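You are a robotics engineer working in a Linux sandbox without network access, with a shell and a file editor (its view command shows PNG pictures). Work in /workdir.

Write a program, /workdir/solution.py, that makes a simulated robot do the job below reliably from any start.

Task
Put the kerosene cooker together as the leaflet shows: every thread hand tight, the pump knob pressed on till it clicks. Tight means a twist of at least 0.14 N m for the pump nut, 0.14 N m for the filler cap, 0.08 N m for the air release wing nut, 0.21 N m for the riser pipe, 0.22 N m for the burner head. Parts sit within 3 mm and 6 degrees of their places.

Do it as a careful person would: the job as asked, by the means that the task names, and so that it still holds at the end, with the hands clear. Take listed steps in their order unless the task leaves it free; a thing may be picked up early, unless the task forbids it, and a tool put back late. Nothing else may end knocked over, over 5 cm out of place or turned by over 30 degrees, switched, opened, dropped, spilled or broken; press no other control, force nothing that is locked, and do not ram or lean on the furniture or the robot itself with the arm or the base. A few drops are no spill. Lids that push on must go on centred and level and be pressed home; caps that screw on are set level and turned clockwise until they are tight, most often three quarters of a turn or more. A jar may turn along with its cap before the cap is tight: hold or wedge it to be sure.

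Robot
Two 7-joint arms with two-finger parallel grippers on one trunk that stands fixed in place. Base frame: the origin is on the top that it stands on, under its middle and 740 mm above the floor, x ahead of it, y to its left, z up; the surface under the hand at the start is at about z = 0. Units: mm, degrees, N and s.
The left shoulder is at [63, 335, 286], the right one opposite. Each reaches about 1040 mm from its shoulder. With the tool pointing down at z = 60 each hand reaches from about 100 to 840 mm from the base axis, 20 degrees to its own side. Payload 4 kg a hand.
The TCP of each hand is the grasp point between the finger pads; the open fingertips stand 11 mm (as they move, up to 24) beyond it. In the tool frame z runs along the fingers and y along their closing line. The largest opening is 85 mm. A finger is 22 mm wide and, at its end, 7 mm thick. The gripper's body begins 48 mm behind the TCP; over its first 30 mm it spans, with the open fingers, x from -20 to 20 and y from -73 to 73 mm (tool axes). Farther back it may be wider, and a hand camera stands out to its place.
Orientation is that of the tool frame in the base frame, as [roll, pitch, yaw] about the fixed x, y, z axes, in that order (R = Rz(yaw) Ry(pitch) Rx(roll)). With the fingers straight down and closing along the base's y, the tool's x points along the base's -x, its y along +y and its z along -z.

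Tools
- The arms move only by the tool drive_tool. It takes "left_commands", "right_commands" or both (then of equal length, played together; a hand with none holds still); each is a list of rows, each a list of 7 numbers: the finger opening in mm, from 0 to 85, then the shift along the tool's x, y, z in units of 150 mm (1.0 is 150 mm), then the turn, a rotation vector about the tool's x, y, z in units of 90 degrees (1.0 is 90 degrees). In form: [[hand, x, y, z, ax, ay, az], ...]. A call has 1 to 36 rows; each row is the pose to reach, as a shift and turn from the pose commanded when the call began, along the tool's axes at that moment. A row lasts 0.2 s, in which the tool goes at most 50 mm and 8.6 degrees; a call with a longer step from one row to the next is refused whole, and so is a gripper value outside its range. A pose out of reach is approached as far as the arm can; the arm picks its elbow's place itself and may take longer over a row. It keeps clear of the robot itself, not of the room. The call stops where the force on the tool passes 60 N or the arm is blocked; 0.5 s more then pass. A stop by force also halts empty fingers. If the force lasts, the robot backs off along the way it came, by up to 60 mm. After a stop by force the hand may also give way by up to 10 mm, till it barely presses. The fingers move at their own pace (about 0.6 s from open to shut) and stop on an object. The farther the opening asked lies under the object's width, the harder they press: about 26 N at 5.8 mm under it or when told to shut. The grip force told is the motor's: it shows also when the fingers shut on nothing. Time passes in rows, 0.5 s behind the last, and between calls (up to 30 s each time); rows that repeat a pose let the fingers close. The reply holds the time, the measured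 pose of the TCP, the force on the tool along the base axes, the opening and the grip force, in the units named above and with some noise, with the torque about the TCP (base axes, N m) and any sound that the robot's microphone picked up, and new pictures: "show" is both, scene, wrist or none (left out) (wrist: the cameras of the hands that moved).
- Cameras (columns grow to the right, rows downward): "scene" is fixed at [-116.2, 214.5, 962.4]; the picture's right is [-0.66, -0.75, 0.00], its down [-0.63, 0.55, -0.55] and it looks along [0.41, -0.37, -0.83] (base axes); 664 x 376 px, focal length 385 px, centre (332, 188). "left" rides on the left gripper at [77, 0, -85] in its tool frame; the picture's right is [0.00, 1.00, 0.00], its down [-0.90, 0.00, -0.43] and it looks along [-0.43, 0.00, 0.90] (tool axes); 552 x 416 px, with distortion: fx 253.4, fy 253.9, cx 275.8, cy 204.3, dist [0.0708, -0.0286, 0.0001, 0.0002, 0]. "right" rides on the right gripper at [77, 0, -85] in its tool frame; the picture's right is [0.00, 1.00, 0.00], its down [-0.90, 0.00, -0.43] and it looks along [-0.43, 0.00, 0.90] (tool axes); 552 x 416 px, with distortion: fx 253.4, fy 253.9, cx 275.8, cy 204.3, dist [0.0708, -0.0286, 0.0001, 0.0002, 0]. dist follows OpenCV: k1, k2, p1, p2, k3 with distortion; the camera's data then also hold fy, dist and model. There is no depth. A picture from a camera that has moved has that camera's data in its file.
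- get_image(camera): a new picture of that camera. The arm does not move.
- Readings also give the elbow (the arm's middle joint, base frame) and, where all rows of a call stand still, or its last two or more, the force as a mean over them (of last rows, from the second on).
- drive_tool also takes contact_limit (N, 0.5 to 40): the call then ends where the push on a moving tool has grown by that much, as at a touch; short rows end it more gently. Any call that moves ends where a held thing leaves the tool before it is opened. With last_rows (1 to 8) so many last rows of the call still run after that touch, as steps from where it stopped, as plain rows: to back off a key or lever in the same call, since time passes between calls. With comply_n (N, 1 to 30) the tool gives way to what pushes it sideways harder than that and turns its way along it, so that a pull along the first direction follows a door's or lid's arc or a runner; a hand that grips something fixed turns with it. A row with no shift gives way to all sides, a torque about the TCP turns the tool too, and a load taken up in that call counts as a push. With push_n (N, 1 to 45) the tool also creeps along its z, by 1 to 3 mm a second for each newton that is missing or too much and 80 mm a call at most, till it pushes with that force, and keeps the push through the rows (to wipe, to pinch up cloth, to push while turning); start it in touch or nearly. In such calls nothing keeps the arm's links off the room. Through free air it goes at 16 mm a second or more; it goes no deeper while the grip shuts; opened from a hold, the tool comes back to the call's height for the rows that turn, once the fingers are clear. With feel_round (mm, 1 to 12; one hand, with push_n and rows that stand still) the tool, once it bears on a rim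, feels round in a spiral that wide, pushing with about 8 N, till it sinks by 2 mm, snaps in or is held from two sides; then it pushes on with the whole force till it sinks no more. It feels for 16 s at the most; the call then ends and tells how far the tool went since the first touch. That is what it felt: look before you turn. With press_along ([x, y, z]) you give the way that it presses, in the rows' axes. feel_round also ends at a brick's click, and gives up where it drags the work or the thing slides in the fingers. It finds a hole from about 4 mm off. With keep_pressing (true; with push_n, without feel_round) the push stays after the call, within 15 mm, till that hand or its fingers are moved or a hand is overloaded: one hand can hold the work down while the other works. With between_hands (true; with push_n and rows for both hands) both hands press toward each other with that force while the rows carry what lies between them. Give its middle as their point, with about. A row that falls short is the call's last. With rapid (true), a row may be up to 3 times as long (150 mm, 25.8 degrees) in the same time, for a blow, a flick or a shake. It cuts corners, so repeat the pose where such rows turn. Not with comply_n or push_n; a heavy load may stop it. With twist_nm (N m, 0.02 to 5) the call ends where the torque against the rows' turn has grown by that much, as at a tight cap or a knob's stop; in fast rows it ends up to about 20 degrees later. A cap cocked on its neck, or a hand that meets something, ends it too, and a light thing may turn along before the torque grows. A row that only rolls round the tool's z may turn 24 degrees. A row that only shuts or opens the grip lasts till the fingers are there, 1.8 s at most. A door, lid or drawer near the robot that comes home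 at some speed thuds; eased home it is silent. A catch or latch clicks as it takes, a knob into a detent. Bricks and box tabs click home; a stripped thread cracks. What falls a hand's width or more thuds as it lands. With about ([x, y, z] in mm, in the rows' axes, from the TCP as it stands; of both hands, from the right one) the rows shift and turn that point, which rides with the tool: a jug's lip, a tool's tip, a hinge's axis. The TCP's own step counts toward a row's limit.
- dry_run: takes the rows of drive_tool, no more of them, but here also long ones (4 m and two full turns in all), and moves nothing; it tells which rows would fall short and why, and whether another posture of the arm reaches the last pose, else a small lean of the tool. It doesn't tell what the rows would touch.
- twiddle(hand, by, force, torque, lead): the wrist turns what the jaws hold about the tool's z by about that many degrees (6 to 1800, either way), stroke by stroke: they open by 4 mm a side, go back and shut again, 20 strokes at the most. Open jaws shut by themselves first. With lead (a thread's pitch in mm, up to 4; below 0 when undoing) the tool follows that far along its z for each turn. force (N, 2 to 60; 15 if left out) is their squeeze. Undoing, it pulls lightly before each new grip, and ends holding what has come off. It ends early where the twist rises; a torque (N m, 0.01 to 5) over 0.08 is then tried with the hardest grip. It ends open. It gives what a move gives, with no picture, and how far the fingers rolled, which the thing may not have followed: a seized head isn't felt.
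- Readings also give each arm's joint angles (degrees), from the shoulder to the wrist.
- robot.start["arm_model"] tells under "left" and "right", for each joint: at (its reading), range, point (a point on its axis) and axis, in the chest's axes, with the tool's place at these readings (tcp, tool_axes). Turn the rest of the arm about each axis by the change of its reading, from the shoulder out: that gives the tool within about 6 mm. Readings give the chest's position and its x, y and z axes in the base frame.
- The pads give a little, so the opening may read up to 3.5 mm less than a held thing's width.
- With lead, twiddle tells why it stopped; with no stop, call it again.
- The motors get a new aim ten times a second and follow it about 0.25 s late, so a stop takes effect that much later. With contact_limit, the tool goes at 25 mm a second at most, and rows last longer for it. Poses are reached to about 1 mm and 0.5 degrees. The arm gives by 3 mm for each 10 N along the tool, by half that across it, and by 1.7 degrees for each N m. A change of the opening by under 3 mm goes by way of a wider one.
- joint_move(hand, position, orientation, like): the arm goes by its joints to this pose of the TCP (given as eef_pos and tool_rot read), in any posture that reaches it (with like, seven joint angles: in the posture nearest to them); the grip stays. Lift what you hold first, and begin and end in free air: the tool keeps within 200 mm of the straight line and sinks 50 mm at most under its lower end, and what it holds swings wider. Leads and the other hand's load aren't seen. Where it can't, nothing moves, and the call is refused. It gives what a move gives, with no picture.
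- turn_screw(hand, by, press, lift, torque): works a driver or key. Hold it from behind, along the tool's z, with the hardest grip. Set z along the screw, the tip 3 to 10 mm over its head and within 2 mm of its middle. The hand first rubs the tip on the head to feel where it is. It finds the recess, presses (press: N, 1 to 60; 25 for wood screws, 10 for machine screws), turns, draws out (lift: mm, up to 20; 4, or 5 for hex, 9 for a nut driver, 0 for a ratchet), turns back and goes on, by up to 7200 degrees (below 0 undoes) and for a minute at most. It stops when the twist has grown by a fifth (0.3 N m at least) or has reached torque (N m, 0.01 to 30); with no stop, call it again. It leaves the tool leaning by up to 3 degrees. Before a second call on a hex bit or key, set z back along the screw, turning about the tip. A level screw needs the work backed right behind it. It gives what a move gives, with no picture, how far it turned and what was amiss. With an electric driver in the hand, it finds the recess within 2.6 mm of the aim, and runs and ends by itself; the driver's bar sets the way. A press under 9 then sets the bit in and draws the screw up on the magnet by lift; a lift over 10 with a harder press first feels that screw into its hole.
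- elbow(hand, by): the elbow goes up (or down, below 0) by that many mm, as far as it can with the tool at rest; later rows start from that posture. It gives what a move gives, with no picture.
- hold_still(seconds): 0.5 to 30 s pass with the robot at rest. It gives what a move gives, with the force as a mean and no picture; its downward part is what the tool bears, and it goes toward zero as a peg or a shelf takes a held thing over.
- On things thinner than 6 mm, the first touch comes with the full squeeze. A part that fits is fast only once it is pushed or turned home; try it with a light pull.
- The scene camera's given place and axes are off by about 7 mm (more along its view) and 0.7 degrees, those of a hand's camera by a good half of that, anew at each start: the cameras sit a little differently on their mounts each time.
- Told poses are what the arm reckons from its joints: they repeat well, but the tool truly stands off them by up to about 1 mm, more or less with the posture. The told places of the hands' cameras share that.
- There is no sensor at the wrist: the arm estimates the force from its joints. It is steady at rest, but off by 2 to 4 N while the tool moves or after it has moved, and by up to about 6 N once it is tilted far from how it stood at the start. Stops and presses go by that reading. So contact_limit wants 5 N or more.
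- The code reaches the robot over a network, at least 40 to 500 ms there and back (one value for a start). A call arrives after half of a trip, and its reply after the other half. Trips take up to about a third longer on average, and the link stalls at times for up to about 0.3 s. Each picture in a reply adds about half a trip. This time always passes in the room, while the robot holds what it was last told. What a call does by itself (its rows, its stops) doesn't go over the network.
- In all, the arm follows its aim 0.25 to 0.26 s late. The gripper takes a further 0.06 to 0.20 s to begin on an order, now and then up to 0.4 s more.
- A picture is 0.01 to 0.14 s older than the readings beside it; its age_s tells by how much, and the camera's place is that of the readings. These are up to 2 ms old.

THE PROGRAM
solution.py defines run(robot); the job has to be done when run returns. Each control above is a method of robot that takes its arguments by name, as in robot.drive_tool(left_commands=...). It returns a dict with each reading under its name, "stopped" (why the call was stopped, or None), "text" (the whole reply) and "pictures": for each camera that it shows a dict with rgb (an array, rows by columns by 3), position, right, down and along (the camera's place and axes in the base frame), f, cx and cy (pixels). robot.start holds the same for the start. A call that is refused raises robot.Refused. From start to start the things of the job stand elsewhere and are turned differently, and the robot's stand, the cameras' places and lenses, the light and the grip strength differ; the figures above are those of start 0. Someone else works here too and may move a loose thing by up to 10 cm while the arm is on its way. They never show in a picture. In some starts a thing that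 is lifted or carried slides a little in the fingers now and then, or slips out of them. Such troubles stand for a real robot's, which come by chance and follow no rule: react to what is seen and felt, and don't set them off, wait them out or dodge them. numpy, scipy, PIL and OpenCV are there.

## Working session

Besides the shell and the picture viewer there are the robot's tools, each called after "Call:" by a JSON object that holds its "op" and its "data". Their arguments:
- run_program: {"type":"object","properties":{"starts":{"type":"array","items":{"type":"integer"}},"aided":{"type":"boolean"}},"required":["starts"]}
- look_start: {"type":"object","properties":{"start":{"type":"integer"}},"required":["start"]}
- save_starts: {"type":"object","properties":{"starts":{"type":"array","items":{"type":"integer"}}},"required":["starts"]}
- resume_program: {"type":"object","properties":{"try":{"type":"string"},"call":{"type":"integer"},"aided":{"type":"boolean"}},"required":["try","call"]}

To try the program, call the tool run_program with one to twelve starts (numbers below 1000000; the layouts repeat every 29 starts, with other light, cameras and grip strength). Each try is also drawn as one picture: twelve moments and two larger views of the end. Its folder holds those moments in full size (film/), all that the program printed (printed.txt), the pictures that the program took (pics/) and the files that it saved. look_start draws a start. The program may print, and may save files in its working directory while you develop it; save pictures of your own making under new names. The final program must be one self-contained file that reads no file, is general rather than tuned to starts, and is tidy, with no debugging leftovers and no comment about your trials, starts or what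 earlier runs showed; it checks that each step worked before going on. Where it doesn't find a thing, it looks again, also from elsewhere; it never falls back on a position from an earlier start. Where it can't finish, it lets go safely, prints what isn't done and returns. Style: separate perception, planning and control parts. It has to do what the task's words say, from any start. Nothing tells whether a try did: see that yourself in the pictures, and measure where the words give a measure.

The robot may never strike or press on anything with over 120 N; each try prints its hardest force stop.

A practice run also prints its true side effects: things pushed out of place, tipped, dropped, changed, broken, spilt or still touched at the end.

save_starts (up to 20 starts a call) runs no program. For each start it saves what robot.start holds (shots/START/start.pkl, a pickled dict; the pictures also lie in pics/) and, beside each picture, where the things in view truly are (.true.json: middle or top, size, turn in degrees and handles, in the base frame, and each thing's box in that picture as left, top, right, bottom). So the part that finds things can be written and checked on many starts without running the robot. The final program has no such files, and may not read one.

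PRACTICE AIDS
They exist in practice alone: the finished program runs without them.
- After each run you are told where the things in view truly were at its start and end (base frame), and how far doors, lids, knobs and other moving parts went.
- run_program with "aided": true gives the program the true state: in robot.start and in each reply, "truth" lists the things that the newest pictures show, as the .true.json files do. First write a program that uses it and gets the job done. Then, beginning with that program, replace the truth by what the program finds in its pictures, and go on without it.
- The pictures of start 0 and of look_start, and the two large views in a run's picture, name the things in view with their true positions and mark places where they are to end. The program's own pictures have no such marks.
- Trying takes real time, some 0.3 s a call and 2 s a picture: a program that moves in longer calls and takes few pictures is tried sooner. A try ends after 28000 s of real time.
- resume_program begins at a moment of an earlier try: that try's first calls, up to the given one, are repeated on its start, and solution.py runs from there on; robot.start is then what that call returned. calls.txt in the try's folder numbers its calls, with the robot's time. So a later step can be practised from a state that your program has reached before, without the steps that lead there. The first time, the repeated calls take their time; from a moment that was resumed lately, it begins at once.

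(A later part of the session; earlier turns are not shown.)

```bash
cd /workdir; cat src/n_job.py
```

```text
# =============================================================================
# Control: putting the cooker together
# =============================================================================

SQUEEZE = 8.0           # how far under a part's width the fingers are told to shut
FIRM_TWIST = 0.3        # N m: more than any thread needs, and less than turns the tank along
PECKS = (0, 1.8, -1.8, 3.6, -3.6)   # where along the pads to try a part that lands on a rim
ATTEMPTS = 10


class Job:
    """Carries out the steps of the leaflet."""

    def __init__(self, robot):
        self.bench = Bench(robot)
        self.planner = Planner(self.bench.room, [arm.linkage for arm in self.bench.arms])
        self.arm = self.bench.arms[0]   # the arm that worked last
        self.goal = self.arm.aim        # and where it was sent

    def carry_out(self, step):
        """Fetch the part for a step and mount it; after a setback, find it again and start over."""
        lost, staged, self.planner.shunned = None, False, []
        for _ in range(ATTEMPTS):
            try:
                self.put_back(self.arm)
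                thing, lost = self.locate(step, lost), None
                if not step.needs_force and self.is_seated(thing, step):
                    return self.bench.count_as_fitted(thing)
                plan = self.take(thing, step, staged)
                if plan.spot is None:
                    return self.mount(self.arm, step)
                self.set_down(self.arm, plan.spot)
                staged = True
            except Setback as setback:
                print(f"{step.kind.name}: {setback}")
                self.planner.shunned.append((self.arm.linkage, self.goal))
                lost, staged = lost if setback.spot is None else setback.spot, False
        raise Impasse(f"the {step.kind.name} could not be mounted")

    def approach(self, arm, pose):
        self.arm, self.goal = arm, pose
        self.bench.travel(arm, pose)

    def locate(self, step, lost):
        """Find the part for a step; one that was lost at a spot over its seat may have dropped onto that."""
        if lost is None:
            return self.bench.likeliest_loose(step.kind) or self.bench.search(step.kind)
        seat = self.seat_of(step)[:3, 3]
        if max(flat_distance(lost, seat), flat_distance(self.arm.aim[:3, 3], seat)) < 50 + step.kind.radius:
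            self.back_off(self.arm, step.kind.holds[0].width + SEAT_GAP)
            seen = self.inspect_seat(self.arm, step)
            if seen.quality > LIKELY or credible(seen) and not step.thread:
                self.bench.room.add(seen)
                return seen
            if seen.quality > FAINT and not step.needs_force and self.is_seated(seen, step):
                self.bench.doubts.append(seen)
        return self.bench.search(step.kind, lost)

    def plan(self, thing, step, staged):
        """How to take a part; one that was set down for a better grip shouldn't be set down the same way again."""
        for most_tilt in [tilt_of(thing.pose) - 45] * staged + [tilt_of(thing.pose) + 10]:
            plan = self.planner.choose(thing, step, self.bench.tank.pose, most_tilt, self.arm.linkage)
            if plan:
                return plan
        self.bench.room.remove(thing)
        raise Setback("there is no way to take it", thing.middle)

    def take(self, thing, step, staged):
        """Close in on a part, looking at it on the way, and lift it; tell the plan."""
        for allowed in (6, 6, 9, 12):
            plan = self.plan(thing, step, staged)
            arm, part = self.bench.arm_of(plan.linkage), plan.part
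            self.approach(arm, self.planner.stand_off(arm.linkage, part @ plan.grip.pose).pose)
            arm.grip(plan.grip.hold.width + PICK_GAP)
            for nearer in (False, True):
                if nearer:
                    arm.glide(part @ plan.grip.pose @ shift(z=-45))
                thing = self.bench.confirm(arm, thing)
                part = turned_like(thing.kind, thing.pose, plan.part)
                if pose_gap(part, plan.part, thing.kind.radius) > allowed:
                    break
            else:
                self.lift(arm, thing, part, plan.grip)
                return plan
        raise Setback("the pictures of it don't agree")

    def lift(self, arm, thing, part, grip):
        tool, opening = part @ grip.pose, arm.opening
        arrived = not arm.probe(tool, 10, pace=5) or pose_gap(arm.pose, tool, 0) < 2
        if arrived and lies_flat(thing, self.bench.room.things):
            arm.probe(shift(z=-7) @ tool, 5, pace=1)
            arm.glide(shift(z=0.5) @ arm.aim)
        if arrived:
            arm.grip(grip.hold.width - SQUEEZE)
        if not arrived or not arm.holds(grip.hold) or arm.width > grip.hold.width + 2.5:
            arm.grip(opening)
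            arm.glide(tool @ shift(z=-60))
            self.bench.replace(thing, None)
            complaint = "the fingers didn't close on it" if arrived else "the hand met something on the way to it"
            raise Setback(complaint, thing.middle)
        error = (inverse(arm.pose) @ part - inverse(grip.pose))[:3, 3]
        arm.load = Load(thing.kind, grip, shift(error[0], 0, error[2]) @ inverse(grip.pose), part)
        self.bench.room.remove(thing)
        above = raised(arm.linkage, tool, self.planner.lift_needed(thing.kind, part))
        arm.glide((above or self.planner.stand_off(arm.linkage, tool)).pose, 20)

    def check_hold(self, arm):
        """Look at the part in a hand, which may have slid; tell the view."""
        view = arm.look().mask_fingers()
        seen = find_in_hand(view, arm.load.kind, arm.load.held, self.bench.room.things)
        if seen.quality > DOUBTFUL:
            arm.load.held = seen.pose
        return view

    def back_off(self, arm, opening):
        """Let go, and draw the hand back."""
        arm.load = None
        if arm.opening < opening:
            arm.grip(opening)
        if posture(arm.linkage, arm.aim @ shift(z=-45)):
            arm.glide(arm.aim @ shift(z=-45), 15)

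    def lower(self, arm, height, give, offsets=(0,)):
        """Lower the held part until it rests within `give` of a height, trying it at some offsets along the pads."""
        start, aside = arm.aim, unit(np.cross(arm.aim[:3, 1], Z))

        def excess():
            return (arm.pose @ arm.load.held)[2, 3] - height

        for offset in offsets:
            if offset:
                arm.glide(shift(z=start[2, 3] - arm.aim[2, 3]) @ arm.aim, 8)
                arm.glide(shift(*offset * aside) @ start)
            if arm.probe(shift(z=-excess() - 7) @ arm.aim, 6) and excess() <= give:
                return True
        return False

    def set_down(self, arm, spot):
        """Stand the held part on the table, or a rod in its hole."""
        load, in_hole = arm.load, arm.load.kind in RODS and tilt_of(spot) < 30
        self.approach(arm, shift(z=45) @ spot @ inverse(load.held))
        self.check_hold(arm)
        arm.glide(shift(z=38 if in_hole else 8) @ spot @ inverse(load.held))
        self.lower(arm, spot[2, 3], 15, PECKS if in_hole else (0,))
        self.bench.room.add(Thing(load.kind, spot))
        self.back_off(arm, load.grip.hold.width + SEAT_GAP)

    def put_back(self, arm):
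        """Return what a failed attempt has left in a hand, turning the hand as it was when it took it."""
        load = arm.load
        if load:
            spot = pose_of(load.origin[:3, 3], (load.origin @ load.grip.pose @ load.held)[:3, :3])
            lowest = [carry(pose, load.kind.hull)[:, 2].min() for pose in (load.origin, spot)]
            self.set_down(arm, shift(z=lowest[0] - lowest[1]) @ spot)

    def mount(self, arm, step):
        opening = arm.load.grip.hold.width + SEAT_GAP
        spin, sweep = self.insert(arm, step)
        screwing = step.thread and Screwing(arm, step, spin, sweep)
        if screwing:
            self.screw_home(screwing)
        elif step.needs_force:
            self.click_home(arm)
        self.back_off(arm, opening)
        seen = self.inspect_seat(arm, step)
        seated = self.is_seated(seen, step)
        if screwing and seen.quality > LIKELY and not seated:
            self.return_to(screwing, seen)
            screwing.undo()
        if not step.needs_force and not (credible(seen) and seated):
            raise Setback("it doesn't sit in its place", seen.middle)
        as_felt = Thing(step.kind, self.seat_of(step) @ turn(Z, spin))
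        self.bench.count_as_fitted(seen if seen.quality > LIKELY and seated else as_felt)

    def screw_home(self, screwing):
        """Tighten a part; where the fingers lose it and it stays on its thread, take hold of it there again."""
        seen = None
        for least in (DOUBTFUL, DOUBTFUL, FAIR, LIKELY):
            try:
                if seen:
                    self.return_to(screwing, seen)
                    screwing.take_hold(screwing.angle)
                return screwing.tighten()
            except Setback:
                if screwing.is_off:
                    raise
                self.back_off(screwing.arm, screwing.opening)
                seen = self.inspect_seat(screwing.arm, screwing.step)
                if seen.quality < least:
                    raise
        raise Impasse(f"the {screwing.step.kind.name} can't be screwed home")

    def return_to(self, screwing, seen):
        """Put the open fingers around a part that is on its thread."""
        arm, tool = screwing.arm, screwing.rejoin(self.seat_of(screwing.step), seen.pose)
        self.approach(arm, tool @ shift(z=-45))
        arm.grip(screwing.opening)
        if arm.probe(tool, 10, pace=5):
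            raise Setback("the hand met something on the way to it", seen.middle)

    def align(self, arm, step):
        """Bring the held part to just above what it goes onto; tell its turn there and the sweep of a stroke."""
        load, tank = arm.load, self.bench.tank

        def tool(height):
            return tank.pose @ shift(*step.at, step.entry + height) @ turn(Z, spin) @ inverse(load.held)

        for _ in range(4):
            slid = pose_gap(inverse(load.held), load.grip.pose, 30) > 3
            grip = Grip(load.grip.hold, inverse(load.held), 1) if slid else load.grip
            cost, spin, sweep = self.planner.seating(arm.linkage, grip, step, tank.pose)
            if cost == math.inf:
                raise Setback("this grip can't seat it")
            self.approach(arm, tool(HOVER))
            for height, lower, allowed in ((HOVER, 7, 6), (7, 2.5, 2.5)):
                view = self.check_hold(arm)
                self.bench.sight_cooker(view, [(load.kind.solids, view.tool @ load.held)])
                if pose_gap(arm.aim, tool(height), 20) > allowed:
                    break
                arm.glide(tool(lower), 8)
            else:
                return spin, sweep
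        raise Setback("it can't be lined up")

    def insert(self, arm, step):
        """Lower the held part until it rests on its seat or thread; tell its turn and the sweep of a stroke."""
        for by_feel in (False, False, True, True):
            spin, sweep = self.align(arm, step)
            start = arm.aim
            if self.lower(arm, step.rest, step.give, (0,) if by_feel else PECKS):
                return spin, sweep
            if by_feel:
                arm.feel_round()
                if self.lower(arm, step.rest, step.give):
                    return spin, sweep
            arm.glide(shift(z=start[2, 3] - arm.aim[2, 3] + 10) @ arm.aim, 8)
        raise Setback("it doesn't go on")

    def click_home(self, arm):
        for force in (18, 30):
            arm.probe(shift(z=-16) @ arm.aim, force)
            if any("snap" in sound for sound in arm.sounds[-4:]):
                return
        arm.glide(shift(z=30) @ arm.aim, 8)
        raise Setback("it doesn't click")

    def seat_of(self, step):
        return self.bench.tank.pose @ step.place

    def is_seated(self, thing, step):
        return np.linalg.norm((thing.pose - self.seat_of(step))[:3, 3]) < 2.5 and tilt_of(thing.pose) < 5

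    def inspect_seat(self, arm, step):
        """The part as it sits on the cooker; while there is doubt, look at it from other sides too."""
        room, views = self.bench.room, []
        seen = expected = Thing(step.kind, self.seat_of(step), 0.0)
        at_hand = [arm.look().mask_fingers()] if flat_distance(arm.aim[:3, 3], expected.middle) < 130 else []
        around = self.bench.views_around(expected.middle, step.seat + step.kind.height + 70)
        room.add(expected)
        try:
            for view in itertools.chain(at_hand, around):
                views.append(view)
                self.bench.sight_cooker(view, [expected.body])
                seen = find_on_cooker(views, step.kind, self.seat_of(step), room.apart_from(expected))
                if seen.quality > LIKELY and self.is_seated(seen, step):
                    break
        finally:
            room.remove(expected)
        return seen

    def stand_clear(self):
        """Put down what a hand still holds, and take both hands away from the work."""
        for arm in self.bench.arms:
            try:
                self.put_back(arm)
                if self.bench.tank:
                    self.bench.make_way(arm, beads([self.bench.tank.middle, self.bench.tank.middle + 500 * Z]))
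            except Setback as setback:
                print(f"while standing clear: {setback}")


class Screwing:
    """Turns a part that rests on its thread, stroke by stroke."""

    def __init__(self, arm, step, spin, sweep):
        self.arm, self.step, self.load, self.hold = arm, step, arm.load, arm.load.grip.hold
        self.first, self.last, self.angle, self.turned = spin, spin - sweep, spin, 0.0
        part = arm.aim @ arm.load.held
        self.frame = shift(*part[:3, 3]) @ turn(Z, heading(part[:3, 0]) - spin)
        self.grip, self.opening = inverse(arm.load.held), turning_width(step.kind, self.hold) + SEAT_GAP
        self.needed, self.is_off = 360 * step.thread.travel / step.thread.pitch, False

    def sunk(self, turned):
        return shift(z=-np.clip(turned, 0, self.needed) * self.step.thread.pitch / 360) @ self.frame

    def stroke(self, end, limit=FIRM_TWIST):
        """Turn the part until an angle or a twist is reached, and let go of it; tell whether it resisted."""
        arm, turned = self.arm, self.turned + self.angle - end
        poses = arc(shift(z=-0.5) @ self.sunk(turned), self.grip, self.angle, end, gently=turned > self.needed - 120)
        stopped = arm.drive(poses + poses[-1:], twist_nm=limit)
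        if stopped:
            middle = (self.angle + end) / 2
            end = middle + heading((inverse(self.frame @ turn(Z, middle)) @ arm.aim @ inverse(self.grip))[:3, 0])
        self.turned, self.angle, twist = self.turned + self.angle - end, end, arm.twist
        arm.load = None
        arm.grip(self.opening)
        return stopped or twist - arm.twist > limit

    def take_hold(self, start):
        """Turn the open hand back to an angle, or as far as a flat part allows, and close it again."""
        arm, period = self.arm, self.step.kind.period
        if not self.hold.is_round:
            start = self.angle + period * int((start - self.angle) / period + 0.03 * np.sign(start - self.angle))
        self.grip, self.frame[2, 3] = self.load.grip.pose, self.step.rest
        poses = arc(self.sunk(self.turned), self.grip, self.angle, start)
        stopped = arm.drive(straight_line(arm.aim, poses[0], 10) + poses[1:], self.hold.width - SQUEEZE)
        self.angle, self.load.held = start, inverse(self.grip)
        if stopped or not arm.holds(self.hold):
            raise Setback("the fingers lost it between two strokes", self.frame[:3, 3])
        arm.load = self.load

    def tighten(self):
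        """Go on until the part resists at the end of its thread.

        A round part may lag behind the pads, and a twist may be felt where there is none, so it has to resist twice."""
        stops, resisted = [], False
        lag, early, proofs = (90, 12, 2) if self.hold.is_round else (-1, 1, 1)
        while self.turned < self.needed + 720:
            overdue = self.turned > self.needed + lag
            sweep = 15 if overdue and not self.hold.is_round else 40 if resisted else 360
            limit = self.step.thread.tight + 0.06 if overdue else FIRM_TWIST
            resisted = self.stroke(max(self.last, self.angle - sweep), limit)
            if resisted:
                stops.append(self.turned)
            is_stuck = len(stops) > 2 and stops[-1] - stops[-3] < 25
            if is_stuck or sum(stop > self.needed - early for stop in stops) == proofs:
                return None if self.turned > 0.6 * self.needed else self.undo()
            self.take_hold(self.first)
        self.pull("the thread didn't catch")

    def rejoin(self, seat, part):
        """Go by the poses at which the seat and the part on it are seen now; tell that of the tool for taking hold."""
        behind = self.first - heading(seat[:3, :3].T @ part[:3, 0])
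        self.frame, self.grip = shift(z=self.step.thread.travel) @ seat, self.load.grip.pose
        self.angle = self.first if self.hold.is_round else self.first - behind % self.step.kind.period
        return self.sunk(self.turned) @ turn(Z, self.angle) @ self.grip

    def pull(self, complaint):
        """Pull lightly at the part: it is a setback if it comes off; if it stays, let go of it."""
        arm, start = self.arm, self.arm.aim
        if not arm.probe(shift(z=self.step.entry + 10 - (start @ self.load.held)[2, 3]) @ start, 7):
            self.is_off = True
            raise Setback(complaint)
        arm.load = None
        arm.drive([start], self.opening)

    def undo(self):
        """Unscrew a part that has jammed, and lift it off."""
        self.turned = min(self.turned, self.needed)
        for _ in range(2 + int((self.turned + 100) / (self.first - self.last))):
            self.take_hold(self.last)
            self.stroke(self.first, 2 * FIRM_TWIST)
        self.take_hold(self.angle)
        self.pull("it jammed on the thread")
        raise Impasse(f"the {self.step.kind.name} neither goes home nor comes off")


def run(robot):
    job, steps = Job(robot), list(STEPS)
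    try:
        job.bench.survey()
        while steps:
            job.carry_out(steps[0])
            print(f"{steps.pop(0).kind.name}: done")
    except (Setback, Impasse) as trouble:
        print(f"Stopped: {trouble}. Not done: {', '.join(step.kind.name for step in steps)}.")
    job.stand_clear()
```

```bash
cd /workdir; cat src/l_arm.py src/k_grasp.py
```

```text
# =============================================================================
# Control: the arms
# =============================================================================


class Setback(Exception):
    """Something didn't work out as planned; `spot` tells where a part was lost, if one was."""

    def __init__(self, message, spot=None):
        super().__init__(message)
        self.spot = spot


class Impasse(Exception):
    """The job can't be finished."""


@dataclass
class Load:
    """A part in a hand."""
    kind: Kind
    grip: Grip          # as it was planned
    held: np.ndarray    # its pose in the tool's frame, as it was last seen
    origin: np.ndarray  # where it was taken from


class Arm:
    """One arm with its hand and camera; `aim` is the pose that the tool was last told to take."""

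    def __init__(self, robot, side):
        self.robot, self.side, self.load, self.sounds = robot, side, None, []
        self.linkage = Linkage(robot.start["arm_model"][side], np.array(robot.start["chest position"]))
        self.note(robot.start)
        self.aim, self.opening = self.pose, min(85.0, self.width)
        self.told_mount = inverse(self.pose) @ camera_pose(robot.start["pictures"][side])
        self.lens = Lens(self.told_mount)

    def note(self, reply):
        read = {key[len(self.side) + 1:]: value for key, value in reply.items() if key.startswith(self.side)}
        self.pose = pose_of(read["eef_pos"], Rotation.from_euler("xyz", read["tool_rot"], degrees=True).as_matrix())
        self.joints, self.width, self.squeeze = np.array(read["joint angles"]), read["width"], read["gripper_force"]
        self.twist = read["wrist_torque"][2]
        self.fell_short = any("out of reach" in key for key in read)
        self.sounds.append(str(reply.get("heard", "")))

    def call(self, control, **arguments):
        try:
            reply = getattr(self.robot, control)(**arguments)
        except self.robot.Refused as refusal:
            raise Setback(f"the {self.side} arm refused a move ({refusal})") from None
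        before = self.pose[:3, 3]
        self.note(reply)
        if self.load and not self.holds(self.load.grip.hold):
            self.aim, way, hold, self.load = self.pose, self.pose[:3, 3] - before, self.load.grip.hold, None
            self.grip(hold.width + SEAT_GAP)
            raise Setback("it slipped out of the fingers", self.pose[:3, 3] - min(200, np.linalg.norm(way)) * unit(way))
        return reply

    def holds(self, hold):
        return self.width > hold.width - min(4.5, 0.45 * hold.width)

    @property
    def posture(self):
        return Posture(self.joints, self.aim)

    @property
    def outline(self):
        return skeleton(self.linkage, self.joints)[0]

    @property
    def cargo(self):
        """Points of the part in the hand, in the tool's frame."""
        if not self.load:
            return np.zeros((0, 3))
        return carry(self.load.held, self.load.kind.points[::1 + len(self.load.kind.points) // 200])

    def drive(self, poses, opening=None, **options):
        """Lead the tool through the poses, a row each, and then set the fingers; tell whether it was stopped."""
        rows = [(self.opening, pose) for pose in poses]
        if opening is not None:
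            rows.append((float(np.clip(opening, 0, 85)), poses[-1] if poses else self.aim))
        for first in range(0, len(rows), 36):
            openings, goals = zip(*rows[first:first + 36])
            steps = [inverse(self.aim) @ goal for goal in goals]
            turns = unwrapped(map(rotation_vector, steps))
            commands = np.c_[openings, [step[:3, 3] / 150 for step in steps], turns / 90]
            self.reply = self.call("drive_tool", **{self.side + "_commands": commands.round(6).tolist()}, **options)
            stopped = self.reply["stopped"]
            if stopped or "push_n" in options:
                self.aim = nearest_on_way([self.aim, *goals], self.pose) if "row's line" in str(stopped) else self.pose
                return True
            self.aim, self.opening = goals[-1], openings[-1]
            if self.fell_short and np.linalg.norm((self.pose - self.aim)[:3, 3]) > 3:
                self.aim = self.pose
                raise Setback(f"the {self.side} arm fell short of its aim")
        return False

    def glide(self, pose, pace=35):
        """Go to a pose along a straight line, at most `pace` millimetres a row."""
        if self.drive(straight_line(self.aim, pose, pace)):
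            raise Setback(f"the {self.side} hand met something")

    def probe(self, pose, force, pace=2):
        """Go slowly toward a pose until the hand meets a force; tell whether it did."""
        return self.drive(straight_line(self.aim, pose, pace), contact_limit=force)

    def feel_round(self):
        """Rub a held part in a spiral on what it bears on, until it sinks in."""
        self.drive([self.aim] * 2, push_n=8, feel_round=4, press_along=(-self.aim[2, :3]).tolist())

    def swing(self, goal):
        """Go to a posture by the joints."""
        angles = Rotation.from_matrix(goal.pose[:3, :3]).as_euler("xyz", degrees=True)
        stopped = self.call("joint_move", hand=self.side, position=goal.pose[:3, 3].tolist(),
                            orientation=angles.tolist(), like=goal.joints.tolist())["stopped"]
        self.aim = self.pose if stopped else goal.pose
        if stopped:
            raise Setback(f"the {self.side} arm was stopped on its way")

    def follow(self, route):
        for goal in route.postures:
            if goes_straight(self.posture, goal):
                self.glide(goal.pose)
            else:
                self.swing(goal)

    def grip(self, opening):
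        self.drive([], opening)

    def lift_elbow(self):
        """Rolling the hand to and fro lets the elbow sag sideways; bring it back on top, clear of the work."""
        if abs(self.joints[2]) > 30:
            self.glide((raised(self.linkage, self.aim, CRUISE - self.aim[2, 3]) or self.posture).pose)
            self.call("elbow", hand=self.side, by=300)

    def look(self):
        """Take a picture, in free air."""
        self.drive([self.aim], show="wrist")
        picture = self.reply["pictures"][self.side]
        self.aim = pose_of(self.pose[:3, 3], camera_pose(picture)[:3, :3] @ self.told_mount[:3, :3].T)
        return View(picture, self.lens, self.aim, self.width)


LEANS = (0, *(side * lean for lean in (8, 16, 25, 35, 42, 50, 58, 75, 90, 122, 130, 138, 145, 165)
              for side in (-1, 1)), 180)
PICK_GAP, SEAT_GAP = 15.0, 7.0      # by how much the open fingers clear a part, on the table and on the cooker
STAND_OFFS = (120, 95, 70)          # how far from a part the hand stops to look at it
HOVER = 25.0                        # how far above its entry a part stops to be lined up


@dataclass(frozen=True, eq=False)
class Grip:
    hold: Hold
    pose: np.ndarray    # of the tool, in the part's frame
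    merit: float        # the share of the hold that the pads cover well


@lru_cache(maxsize=None)
def grips(hold, lean):
    """The ways to close on a hold with the tool leaning from the part's axis by some degrees, the best first."""
    axes = turn(Y, lean) @ turn(X, 180)
    across, along = axes[:3, 0], axes[:3, 2]
    if abs(lean) < 60:
        ends = lattice(span(14, 2), [0], hold.floor + 11 * abs(across[2]) + np.arange(hold.high - hold.floor))
    else:
        ends = lattice(span(14, 1), [0], np.arange(hold.low - 6, hold.high + 6))
        ends = ends[ends[:, 0] * np.sign(along[0]) + 11 * abs(across[0]) < hold.width / 2 + 0.5]
    band = np.linspace(hold.low, hold.high, 13)[:, None] * Z - ends[:, None]
    sideways, depth = band @ across, -band @ along
    cover = np.clip((11 - np.abs(sideways)) / 5, 0, 1) * np.clip(depth / 2.5, 0, 1) * (depth < 36)
    merits = cover.mean(1) - 0.01 * np.abs(sideways.mean(1)) - 0.001 * depth.mean(1)
    frame = turn(Z, hold.frame[0]) @ shift(y=hold.frame[1])
    return [Grip(hold, frame @ shift(*ends[k] - fingertip(hold.width) * along) @ axes, merits[k])
            for k in np.argsort(-merits) if merits[k] > hold.least and (hold.is_end or abs(lean) == 90)]


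def turning_width(kind, hold):
    """How far apart the fingers must be to turn around a part."""
    return hold.width if hold.is_round else 2 * kind.hull[:, 0].max()


def squared_up(pose):
    """The same pose of a round part, turned about its axis so that its y is level."""
    up = pose[2, :3]
    return pose @ turn(Z, heading(up)) if math.hypot(up[0], up[1]) > 0.01 else pose


def turned_like(kind, pose, like):
    """The same pose of a part, turned about its axis to be as near as it can to another."""
    spin = heading(pose[:3, :3].T @ like[:3, 0])
    return pose @ turn(Z, spin - wrapped(spin, kind.period) if kind.period else spin)


@dataclass
class Plan:
    """How an arm takes a part and where it brings it: to its seat, or to a spot on the table for a better grip."""
    cost: float
    linkage: Linkage
    grip: Grip
    part: np.ndarray            # the pose of the part, turned about its axis as the grip needs it
    spot: np.ndarray = None     # its pose on the table, if it doesn't go to its seat

    def __lt__(self, other):
        return self.cost < other.cost


class Planner:
    """Finds grips that fit both where a part lies and where it goes."""

    def __init__(self, room, linkages):
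        self.room, self.linkages = room, linkages
        self.shunned = []   # the arms and poses of the tool with which an attempt has failed
        self.made_way = {}  # for each arm, points of the other in some postures in which that can wait
        self.outlooks = {}

    def stand_off(self, linkage, tool):
        return next(filter(None, (posture(linkage, tool @ shift(z=-back)) for back in STAND_OFFS)), None)

    def lift_needed(self, kind, part):
        """How far a part has to rise to clear what stands around it."""
        tallest = self.room.height_around(part[:3, 3], kind.radius + 100)
        return max(60, tallest + 25 - carry(part, kind.hull)[:, 2].min())

    def stance(self, linkage, kind, part, grip, gap):
        """What speaks against a hand holding a part at a pose, coming or leaving; infinite if it can't."""
        room, tool, width = self.room, part @ grip.pose, min(85.0, grip.hold.width + gap)
        hand, here = carry(tool, hand_points(width)), posture(linkage, tool)
        back = here and self.stand_off(linkage, tool)
        if not back or hand[:, 2].min() < 0.5 or hand[hand_points(width)[:, 2] < -20, 2].min() < 8:
            return math.inf
        clear, spare = math.inf, -math.inf
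        for others in self.made_way[linkage]:
            if spare < 25:
                spare = max(spare, min(robot_gap(linkage, end.joints, width, others) for end in (here, back)))
        for pose, opening in ((tool, width), (tool, grip.hold.width), (tool @ shift(z=-50), width)):
            clear = min(clear, room.clearance(pose, opening)) if clear > 0.5 and spare > -12 else 0
        if clear <= 0.5:
            return math.inf
        needed = self.lift_needed(kind, part)
        top = raised(linkage, tool, needed)
        short = needed - (top.pose[2, 3] - tool[2, 3] if top else 0)
        distrust = sum(1.5 * max(0.0, 1 - pose_gap(tool, pose, radius) / 400)
                       for arm, pose in self.shunned for radius in ((200, 0) if arm is linkage else (200,)))
        trespass = room.trespass(np.concatenate([hand, carry(back.pose, hand_points(width))]))
        return (3 / (1 + clear) + max(0.0, 1 - spare / 25) + 0.1 * trespass
                + short / 25 + (STAND_OFFS[0] - np.linalg.norm((back.pose - tool)[:3, 3])) / 50
                + abs(here.joints[6]) / 300 + 0.2 * (abs(here.joints[5]) < 15) + distrust)

    def picks(self, linkage, thing, hold, lean):
        """For each grip of that lean that can take the part: the cost, and the part's pose as the grip needs it."""
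        kind, ways, best = thing.kind, grips(hold, lean), {}
        overhang = flat_distance(carry(thing.pose, (hold.low + hold.high) / 2 * Z), thing.middle)
        corners = np.concatenate([pad.corners for pad in pads(hold.width)])
        tips = np.array([carry(grip.pose, corners) for grip in ways]).reshape(-1, 3)
        for spin in np.arange(0, 360, kind.period or 15) if ways else ():
            part = (thing.pose if kind.period else squared_up(thing.pose)) @ turn(Z, spin)
            points = carry(part, tips)
            fits = (points[:, 2] - floor_under(points, self.room.things)).reshape(len(ways), -1).min(1) > 0.9
            if fits.any():
                grip = ways[np.argmax(fits)]
                cost = self.stance(linkage, kind, part, grip, PICK_GAP) + 3 * (1 - grip.merit) + overhang / 15
                cost += abs((part @ grip.pose)[2, 1]) + max(0.0, tilt_of(part @ grip.pose @ turn(X, 180)) - 35) / 20
                if cost < best.get(grip, (math.inf,))[0]:
                    best[grip] = cost, part
        return best

    def seating(self, linkage, grip, step, tank):
        """The cost of seating a part, its turn about its axis as it goes on, and the sweep of a screwing stroke."""
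        kind, pitch = step.kind, 10 if step.thread else step.kind.period or 15
        seat = tank @ step.place @ shift(z=1 if step.thread else 2.5)
        gap = SEAT_GAP + (turning_width(kind, grip.hold) - grip.hold.width if step.thread else 0)
        spins = np.arange(0, 360, pitch)
        costs = np.array([self.stance(linkage, kind, seat @ turn(Z, spin), grip, gap) for spin in spins])
        hover = tank @ shift(*step.at, step.entry + HOVER + 5)
        starts = np.array([0 if posture(linkage, hover @ turn(Z, spin) @ grip.pose) else math.inf for spin in spins])
        if not step.thread:
            return (costs + starts).min(), spins[np.argmin(costs + starts)], 0
        best = math.inf, 0, 0
        for sweep in range(40, 241, pitch) if grip.hold.is_round else (kind.period,):
            worst = np.max([np.roll(costs, k) for k in range(sweep // pitch + 1)], axis=0) + starts + 100 / sweep
            best = min(best, (worst.min(), spins[np.argmin(worst)], sweep))
        return best

    def spots(self, linkage, thing, finishers):
        """Open places on the table that this arm reaches with ease, and so does one that can seat the part."""
        cells = self.room.cells
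        awkward = [np.maximum(0, np.abs(flat_distances(cells, arm.foot) - 440) - 130) for arm in (linkage, *finishers)]
        room = self.room.elbow_room()
        worth = np.minimum(room, 80 + thing.kind.radius) - awkward[0] - np.min(awkward[1:], axis=0)
        worth -= 0.02 * flat_distances(cells, thing.middle)
        worth += 0.4 * np.minimum(0, cdist(cells, self.room.feet[:, :2]).min(1) - 280)
        worth[room < thing.kind.radius + 8] = -math.inf
        for _ in range(3):
            if worth.max() > -120:
                spot = cells[np.argmax(worth)]
                worth[flat_distances(cells, spot) < 90] = -math.inf
                yield spot

    def outlook(self, thing):
        """How much harder than usual it will be to take a lying part with a grip that can raise it."""
        key = thing.pose.round(1).tobytes()
        if key not in self.outlooks:
            lean = min(LEANS, key=lambda lean: abs(tilt_of(thing.pose) - 40 - lean))
            holds = [hold for hold in thing.kind.holds if hold.steepest > 0]
            costs = [cost for linkage, hold, side in itertools.product(self.linkages, holds, (1, -1))
                     for cost, _ in self.picks(linkage, thing, hold, side * (lean if hold.is_end else 90)).values()]
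            self.outlooks[key] = np.clip(min(costs, default=math.inf) - 4, 0, 15)
        return self.outlooks[key]

    def staging(self, linkage, grip, thing, tilts, spots):
        """The cost of setting a part down at one of some tilts, and its pose there."""
        kind, best = thing.kind, (math.inf, None)
        for tilt in tilts:
            lying = turn(grip.pose[:3, 1], tilt)
            slant = tilt_of(lying @ grip.pose @ turn(X, 180))
            for (rank, spot), spin in itertools.product(enumerate(spots), range(0, 360, 30)) if slant < 60 else ():
                axes = turn(Z, spin) @ lying
                radial = abs(axes[:2, 2] @ unit(spot - linkage.foot[:2]))
                cost = abs(tilt) / 30 + 0.2 * rank + max(0.0, slant - 35) / 20 + 2 * radial
                if cost < best[0]:
                    part = settled(kind, shift(*spot) @ axes @ shift(*-kind.middle), self.room.things)
                    cost += self.stance(linkage, kind, part, grip, SEAT_GAP)
                    if tilt and cost < best[0]:
                        cost += self.outlook(Thing(kind, part))
                    best = min(best, (cost, part), key=lambda entry: entry[0])
        return best

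    def stowing(self, linkage, grip, kind, holes):
        """The cost of standing a rod in one of some holes, and its pose there."""
        parts = [shift(*hole) @ turn(Z, spin) for hole in holes for spin in range(0, 360, 15)]
        return min(((2 + self.stance(linkage, kind, part, grip, SEAT_GAP), part) for part in parts),
                   key=lambda entry: entry[0], default=(math.inf, None))

    def choose(self, thing, step, tank, most_tilt, last_used):
        """The best plan for a part, or None; it may be set down on the way at any tilt up to `most_tilt`."""
        self.room.refresh(without=thing)
        kind, self.outlooks = thing.kind, {}
        for linkage, other in itertools.permutations(self.linkages):
            waiting = parkings(self.room, other, linkage)[::7]
            self.made_way[linkage] = [skeleton(other, goal.joints)[0] for goal in waiting] or [column(other)]
        seating = lru_cache(maxsize=None)(lambda linkage, grip: self.seating(linkage, grip, step, tank)[0])
        tilts = sorted({side * rest for rest in kind.rests for side in (1, -1) if rest <= most_tilt})
        holes = free_holes(self.room.things) if kind in RODS and not in_rack(thing, self.room.things) else []

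        @lru_cache(maxsize=None)
        def spots(linkage):
            able = ([arm for arm in self.linkages if seating(arm, grip) < math.inf]
                    for lean in LEANS[:7] for grip in grips(kind.holds[0], lean)[:1])
            return list(self.spots(linkage, thing, next(filter(None, able), self.linkages)))

        best = Plan(math.inf, None, None, None)
        for lean, hold, linkage in itertools.product(LEANS, kind.holds, self.linkages):
            direct = abs(lean) / (2.5 if step.thread else 4 if 0 in tilts else 12) + 0.5 * (linkage is not last_used)
            if abs(lean) > hold.steepest or kind in SMALL_PARTS and 1 < tilt_of(thing.pose) < 45:
                direct = math.inf
            staged = 5 + abs(lean) / 40 if tilts or holes else math.inf
            if min(direct, staged) + 0.6 < best.cost and abs(abs(lean) - tilt_of(thing.pose)) < 62:
                for grip, (cost, part) in self.picks(linkage, thing, hold, lean).items():
                    if cost + direct < best.cost:
                        best = min(best, Plan(cost + direct + seating(linkage, grip), linkage, grip, part))
                    if cost + staged < best.cost:
                        extra, spot = min(self.staging(linkage, grip, thing, tilts, spots(linkage)),
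                                          self.stowing(linkage, grip, kind, holes if direct < math.inf else []),
                                          key=lambda entry: entry[0])
                        best = min(best, Plan(cost + staged + extra, linkage, grip, part, spot))
        self.room.refresh()
        return best if best.cost < math.inf else None
```

```bash
cd /workdir; cat src/g_room.py src/i_route.py src/f_kin.py
```

```text
class Room:
    """What stands in the hands' way: the things that are known, and the space that no picture shows to be free."""

    CELL, CORNER, SHAPE = 10.0, np.array([-500.0, -1250.0]), (165, 250)
    TALL, UNSEEN = 275.0, 700.0     # the heights to allow for on the table and beyond it

    def __init__(self, feet):
        self.cells = self.CORNER + self.CELL * lattice(*map(np.arange, self.SHAPE))
        self.ceiling = np.full(len(self.cells), self.UNSEEN)
        self.sightings = np.zeros(len(self.cells), int)
        self.feet = np.array([*feet, (0, 0, 0)])
        self.explain(self.feet, 90)
        self.things = []
        self.refresh()

    def carve(self, view):
        """Wherever a line of sight reaches the bare table, the space above that line is free."""
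        near = np.flatnonzero(flat_distances(self.cells, view.eye) < 750)
        for level in (250, 200, 150, 100, 60, 30, 15, 0):
            if level < view.eye[2] - 60:
                free = near[sample(view.bare, view.project(np.c_[self.cells[near], np.full(len(near), level)])) > 250]
                self.ceiling[free] = np.minimum(self.ceiling[free], level)
                self.sightings[free] += level == 0
        under_hand = flat_distances(self.cells, view.tool[:3, 3]) < 135
        self.ceiling[under_hand] = np.minimum(self.ceiling[under_hand], self.TALL)

    def explain(self, points, margin):
        """Take whatever hides the table near these points to be something known."""
        self.ceiling[cKDTree(points[:, :2]).query(self.cells, distance_upper_bound=margin)[0] < margin] = 0

    def add(self, *things):
        for thing in things:
            self.things.append(thing)
            if thing.quality > LIKELY or thing.kind not in SMALL_PARTS:
                self.explain(thing.points, 22)
        self.refresh()

    def remove(self, *things):
        self.things = [thing for thing in self.things if thing not in things]
        self.refresh()

    def apart_from(self, thing):
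        return [other for other in self.things if other is not thing]

    def refresh(self, without=None):
        """Gather the obstacles anew, leaving out the thing that is being handled."""
        self.cloud = np.concatenate([[(0, 0, -100)], *(thing.points for thing in self.apart_from(without))])
        self.cloud = self.cloud[np.abs(self.cloud[:, 2]) > 2]
        self.tree = cKDTree(self.cloud)
        self.inland = np.full(len(self.cells), -1.0)    # how far each cell lies inside the outline of the table
        table = ndimage.binary_opening((self.sightings > 1).reshape(self.SHAPE), iterations=2).ravel()
        if table.any():
            sides = ConvexHull(self.cells[table]).equations
            self.inland = -(self.cells @ sides[:, :2].T + sides[:, 2]).max(1)
        heights = np.minimum(self.ceiling, np.where(self.inland > 10, self.TALL, self.UNSEEN))
        self.heights = ndimage.maximum_filter(ndimage.minimum_filter(heights.reshape(self.SHAPE), 2), 3).ravel()

    def index(self, points):
        index = np.round((np.asarray(points)[..., :2] - self.CORNER) / self.CELL).astype(int)
        return np.ravel_multi_index(tuple(index.T), self.SHAPE, mode="clip")

    def trespass(self, points):
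        """How many of the points lie in space that isn't known to be free."""
        return int((points[:, 2] < self.heights[self.index(points)]).sum())

    def gaps(self, points, most):
        """How far each point is from the known things and the table."""
        return np.minimum(self.tree.query(points, distance_upper_bound=most)[0], np.clip(points[:, 2], 0, most))

    def clearance(self, tool, width):
        """The gap between the hand and the nearest known thing, up to 20 mm."""
        local = carry(inverse(tool), self.cloud)
        local = local[(np.abs(local[:, :2]) < 120).all(1) & (local[:, 2] < 45)]
        return min([20.0] + [plate.distance(local).min() for plate in hand_solids(width) if len(local)])

    def height_around(self, point, radius):
        return self.cloud[flat_distances(self.cloud, point) < radius, 2].max(initial=0)

    def open_ground(self):
        """A test of whether a part not yet known might lie at a spot."""
        tall = ndimage.binary_opening(self.heights.reshape(self.SHAPE) >= 150, np.ones((9, 9)))
        is_low = ~ndimage.binary_dilation(tall).ravel() & (self.inland > -15)
        certain = [thing.points for thing in self.things if thing.kind not in (BOARD, STAND)
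                   and thing.quality > LIKELY - 0.1 * (thing.kind not in SMALL_PARTS)]
        taken = cKDTree(np.concatenate([self.feet, *certain])[:, :2])
        return lambda spot: (is_low[self.index(spot)] and taken.query(spot[:2])[0] > 5
                             and cdist([spot], self.feet).min() > 42)

    def elbow_room(self):
        """How far each cell is from anything on the table, from the board's edge and from the table's."""
        floor = floor_under(np.c_[self.cells, np.zeros(len(self.cells))], self.things).reshape(self.SHAPE)
        taken = (self.heights > 0) | (self.inland < 30) | (ndimage.morphological_gradient(floor, 3) > 0).ravel()
        taken[self.index(self.cloud[self.cloud[:, 2] > BOARD.height + 1])] = True
        taken |= cdist(self.cells, self.feet[:, :2]).min(1) < 90
        return self.CELL * ndimage.distance_transform_edt(~taken.reshape(self.SHAPE)).ravel()


CRUISE = 335.0                  # height of the tool's centre on its way from place to place
ROW_TURN, ROW_ROLL = 8.0, 23.0  # how far the tool may turn in a row, and how far if it only rolls
MAST = np.concatenate([beads([(0, 0, 0), (0, 0, 110)]) + 30 * bearing(60 * k) for k in range(6)]
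                      + [beads([(0, 0, 110), (-190, 0, 900)])])


def skeleton(linkage, joints):
    """Points along the middle of an arm, from its foot to its palm, and the pose of its tool."""
    bones, tool = linkage.bones(joints)
    return beads([linkage.foot, *bones, carry(tool, (0, 0, -60))]), tool


def robot_gap(linkage, joints, width, others):
    """How much room an arm has to spare toward its own foot, the camera mast and the other arm's points."""
    line, tool = skeleton(linkage, joints)
    hand = carry(tool, hand_points(width))
    return min(cdist(hand, line[:22]).min() - 58, cdist(hand, MAST).min() - 45, cdist(line[12:], MAST).min() - 90,
               cdist(hand, others).min() - 62, cdist(line, others).min() - 132)


@dataclass(eq=False)
class Posture:
    joints: np.ndarray
    pose: np.ndarray


def posture(linkage, pose):
    joints = linkage.solve(pose)
    return None if joints is None else Posture(joints, pose)


def raised(linkage, pose, most):
    """The posture straight above a pose, as high as the arm gets up to `most`; None if that is no height at all."""
    return next(filter(None, (posture(linkage, shift(z=rise) @ pose) for rise in np.arange(most, 15, -15))), None)


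def column(linkage):
    """Points of the part of an arm that can't make way."""
    return beads([linkage.foot, linkage.foot + 600 * Z])


def is_free(room, linkage, goal, other):
    """Whether a posture is known to be clear of everything, once the other arm has made way."""
    return (room.trespass(carry(goal.pose, hand_points(85.0)) - 10 * Z) == 0 and room.clearance(goal.pose, 85.0) > 15
            and robot_gap(linkage, goal.joints, 85.0, column(other)) > 10)


def parkings(room, linkage, other):
    """The postures in which an arm can wait, those turned farthest from the other arm first."""
    sides = np.sign(linkage.foot[1]) * np.arange(105, -46, -15)
    goals = (posture(linkage, hand_down(linkage.foot + out * bearing(side) + CRUISE * Z, side))
             for side in sides for out in (420, 300))
    return [goal for goal in goals if goal and is_free(room, linkage, goal, other)]


def waypoints(linkage, end, cruise):
    """Sets of postures that lead up or back from one end of a route, and on to an easy place at cruising height."""
    above = raised(linkage, end.pose, cruise - end.pose[2, 3])
    behind = posture(linkage, end.pose @ shift(z=-100)) if end.pose[2, 2] > -0.94 else None
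    out = (end.pose[:3, 3] - linkage.foot) * [1, 1, 0]
    place = linkage.foot + unit(out) * np.clip(np.linalg.norm(out), 300, 480) + cruise * Z
    easy = linkage.solve(hand_down(place, heading(out)))
    if easy is not None:
        easy[6] = end.joints[6]
        easy = Posture(easy, linkage.bones(easy)[1])
    return [via for via in ([], [above], [behind], [easy], [above, easy], [behind, easy]) if all(via)]


def goes_straight(a, b):
    """Whether the tool is led along a line between two postures, rather than swung by the joints."""
    way, change = (b.pose - a.pose)[:3, 3], np.abs(b.joints - a.joints)
    parallel = np.abs(b.pose - a.pose)[:3, :3].max() < 0.1 and change.max() < 90
    slight = change[:6].max() < 15 and change[6] < 40
    return slight or parallel and (math.hypot(*way[:2]) < 10 or np.linalg.norm(way) < 110)


def passage(linkage, a, b):
    """The postures at short intervals between two others."""
    change, way = np.abs(b.joints - a.joints), inverse(a.pose) @ b.pose
    for share in np.linspace(0, 1, 4 + int(change[:6].max() / 2.5 + change[6] / 12))[1:-1]:
        joints = a.joints + share * (b.joints - a.joints)
        if goes_straight(a, b):
            yield Posture(joints, a.pose @ nudge(share * np.r_[way[:3, 3], rotation_vector(way)]))
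        else:
            yield Posture(joints, linkage.bones(joints)[1])


@dataclass
class Route:
    postures: list
    blocked: bool       # by something known or by the robot itself
    trespass: float     # how much farther than its start it leads into space that isn't known to be free


def plan_route(room, linkage, start, goal, width, load, others):
    """The best way between two postures; `load` holds the points of what the hand carries, in the tool's frame."""
    moving = np.concatenate([hand_points(width), load])
    cruise = CRUISE + max(0.0, moving[:, 2].max() - 60)

    @lru_cache(maxsize=None)
    def margins(here):
        """The gaps to things and to the robot, and what they and any trespass cost."""
        points = np.concatenate([carry(here.pose, moving), skeleton(linkage, here.joints)[0][30:-12] - 50 * Z])
        gaps, trespass = room.gaps(points, 30), room.trespass(points)
        spare = robot_gap(linkage, here.joints, width, others)
        cost = ((1 - gaps / 30) ** 2).sum() + max(0.0, 1 - spare / 20) + 0.3 * trespass
        return np.array([gaps.min(), spare, trespass, cost])

    @lru_cache(maxsize=None)
    def troubles(a, b):
        """How often a leg is blocked, how far it trespasses, and its cost; it may be as tight as the route's ends."""
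        gaps, spares, trespasses, costs = np.array([margins(here) for here in passage(linkage, a, b)]).T
        gap = min((margins(end)[0] for end in (a, b) if end in (start, goal)), default=30) - 3
        least_gap, least_spare = np.clip(gap, 0 if goes_straight(a, b) else 6, 12), min(margins(start)[1] - 3, -15)
        blocked = ((gaps < least_gap) | (spares < least_spare)).sum()
        trespass = np.maximum(0, trespasses - margins(start)[2]).sum()
        return np.array([blocked, trespass, costs.sum() + 1000 * blocked + 0.3])

    best, least = None, math.inf
    for out, back in itertools.product(waypoints(linkage, start, cruise), waypoints(linkage, goal, cruise)):
        legs, total = list(itertools.pairwise([start, *out, *back[::-1], goal])), np.zeros(3)
        for leg in legs:
            total += troubles(*leg) if total[2] + 0.3 < least else math.inf
        if total[2] < least:
            postures = [step for leg in legs for step in gentle_steps(linkage, *leg)]
            best, least = Route(postures, total[0] > 0, total[1]), total[2]
    return best


def gentle_steps(linkage, a, b):
    """Split a move of the joints until the tool stays near the straight line in each piece."""
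    path = np.array([linkage.bones(joints)[1][:3, 3] for joints in np.linspace(a.joints, b.joints, 9)])
    strays = np.linalg.norm(path - np.linspace(path[0], path[-1], 9), axis=1).max() > 140
    if not goes_straight(a, b) and (strays or path[:, 2].min() < path[[0, -1], 2].min() - 30):
        middle = Posture((a.joints + b.joints) / 2, linkage.bones((a.joints + b.joints) / 2)[1])
        return gentle_steps(linkage, a, middle) + gentle_steps(linkage, middle, b)
    return [b]


def straight_line(start, end, pace):
    """Poses of the tool a row apart, from just after one pose to another."""
    change = inverse(start) @ end
    way, twist = change[:3, 3], rotation_vector(change)
    row_turn = ROW_ROLL if np.abs([*way, *twist[:2]]).max() < 1e-6 else ROW_TURN
    count = max(1, math.ceil(np.linalg.norm(way) / pace), math.ceil(np.linalg.norm(twist) / row_turn))
    return [start @ shift(*way * k / count) @ turn(twist, k / count) for k in range(1, count + 1)]


def arc(frame, grip, start, end, gently=False):
    """Poses of the tool a row apart, as a part in its grip turns about the z of a frame between two angles."""
    rolls_only = np.abs(grip[:2, 2:]).max() < 1e-6 and not gently
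    count = math.ceil(abs(end - start) / (ROW_ROLL if rolls_only else ROW_TURN))
    return [frame @ turn(Z, angle) @ grip for angle in np.linspace(start, end, count + 1)]


def nearest_on_way(poses, pose):
    """The pose on the straight way through some poses that is nearest to another."""
    way = [poses[0], *(step for a, b in itertools.pairwise(poses) for step in straight_line(a, b, 0.1))]
    return min(way, key=lambda step: np.linalg.norm((step - pose)[:3, 3]))


# =============================================================================
# Planning: the arms, the room, and ways through it
# =============================================================================


class Linkage:
    """The kinematics of one arm: a shoulder, an elbow and a wrist, with the elbow kept on top."""

    MARGINS = np.array([5, 5, 5, 5, 8, 4, 8])

    def __init__(self, model, chest):
        points, axes = np.array(model["point"]) + chest, unit(model["axis"])
        tool = pose_of(np.array(model["tcp"]) + chest, Rotation.from_matrix(np.array(model["tool_axes"]).T).as_matrix())
        self.shoulder = np.array([*points[0, :2], points[1, 2]])
        self.foot = self.shoulder * [1, 1, 0]
        self.upper, self.fore = np.linalg.norm(points[3] - points[1]), np.linalg.norm(points[5] - points[3])
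        self.hand = np.linalg.norm(tool[:3, 3] - points[5])
        self.low, self.high = np.array(model["range"]).T + np.outer([1, -1], self.MARGINS)
        self.signs, reached = np.zeros(7), np.eye(4)
        for k, (axis, angle) in enumerate(zip(axes, model["at"])):
            own = Y if k % 2 else Z
            self.signs[k] = np.sign(axis @ reached[:3, :3] @ own)
            reached = reached @ turn(own, self.signs[k] * angle)
        self.flange = reached[:3, :3].T @ tool[:3, :3]

    def solve(self, pose):
        """The joint angles for a pose of the tool, or None."""
        reach = pose[:3, 3] - self.hand * pose[:3, 2] - self.shoulder
        length, out = np.linalg.norm(reach), math.hypot(reach[0], reach[1])
        bend = (length ** 2 - self.upper ** 2 - self.fore ** 2) / (2 * self.upper * self.fore)
        if abs(bend) > 0.97 or out < 90:
            return None
        bend, swing = math.acos(bend), math.atan2(reach[1], reach[0])
        crook = math.atan2(self.fore * math.sin(bend), self.upper + self.fore * math.cos(bend))
        lean = math.atan2(out, reach[2]) - crook
        (c, s), (cp, sp) = (math.cos(swing), math.sin(swing)), (math.cos(lean + bend), math.sin(lean + bend))
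        rest = np.array([[c * cp, s * cp, -sp], [-s, c, 0], [c * sp, s * sp, cp]]) @ pose[:3, :3] @ self.flange.T
        side = 1 if rest[0, 2] > -0.3 * abs(rest[1, 2]) else -1
        joints = self.signs * np.degrees([
            swing, lean, 0, bend, math.atan2(side * rest[1, 2], side * rest[0, 2]),
            side * math.acos(np.clip(rest[2, 2], -1, 1)), math.atan2(side * rest[2, 1], -side * rest[2, 0])])
        return joints if (joints >= self.low).all() and (joints <= self.high).all() else None

    def bones(self, joints):
        """The shoulder, elbow and wrist, and the pose of the tool."""
        reached, points = pose_of(self.shoulder), []
        for k, (angle, length) in enumerate(zip(self.signs * joints, (0, self.upper, 0, self.fore, 0, self.hand, 0))):
            reached = reached @ turn(Y if k % 2 else Z, angle) @ shift(z=length)
            points.append(reached[:3, 3])
        return np.array(points[0:5:2]), reached @ pose_of(axes=self.flange)
```

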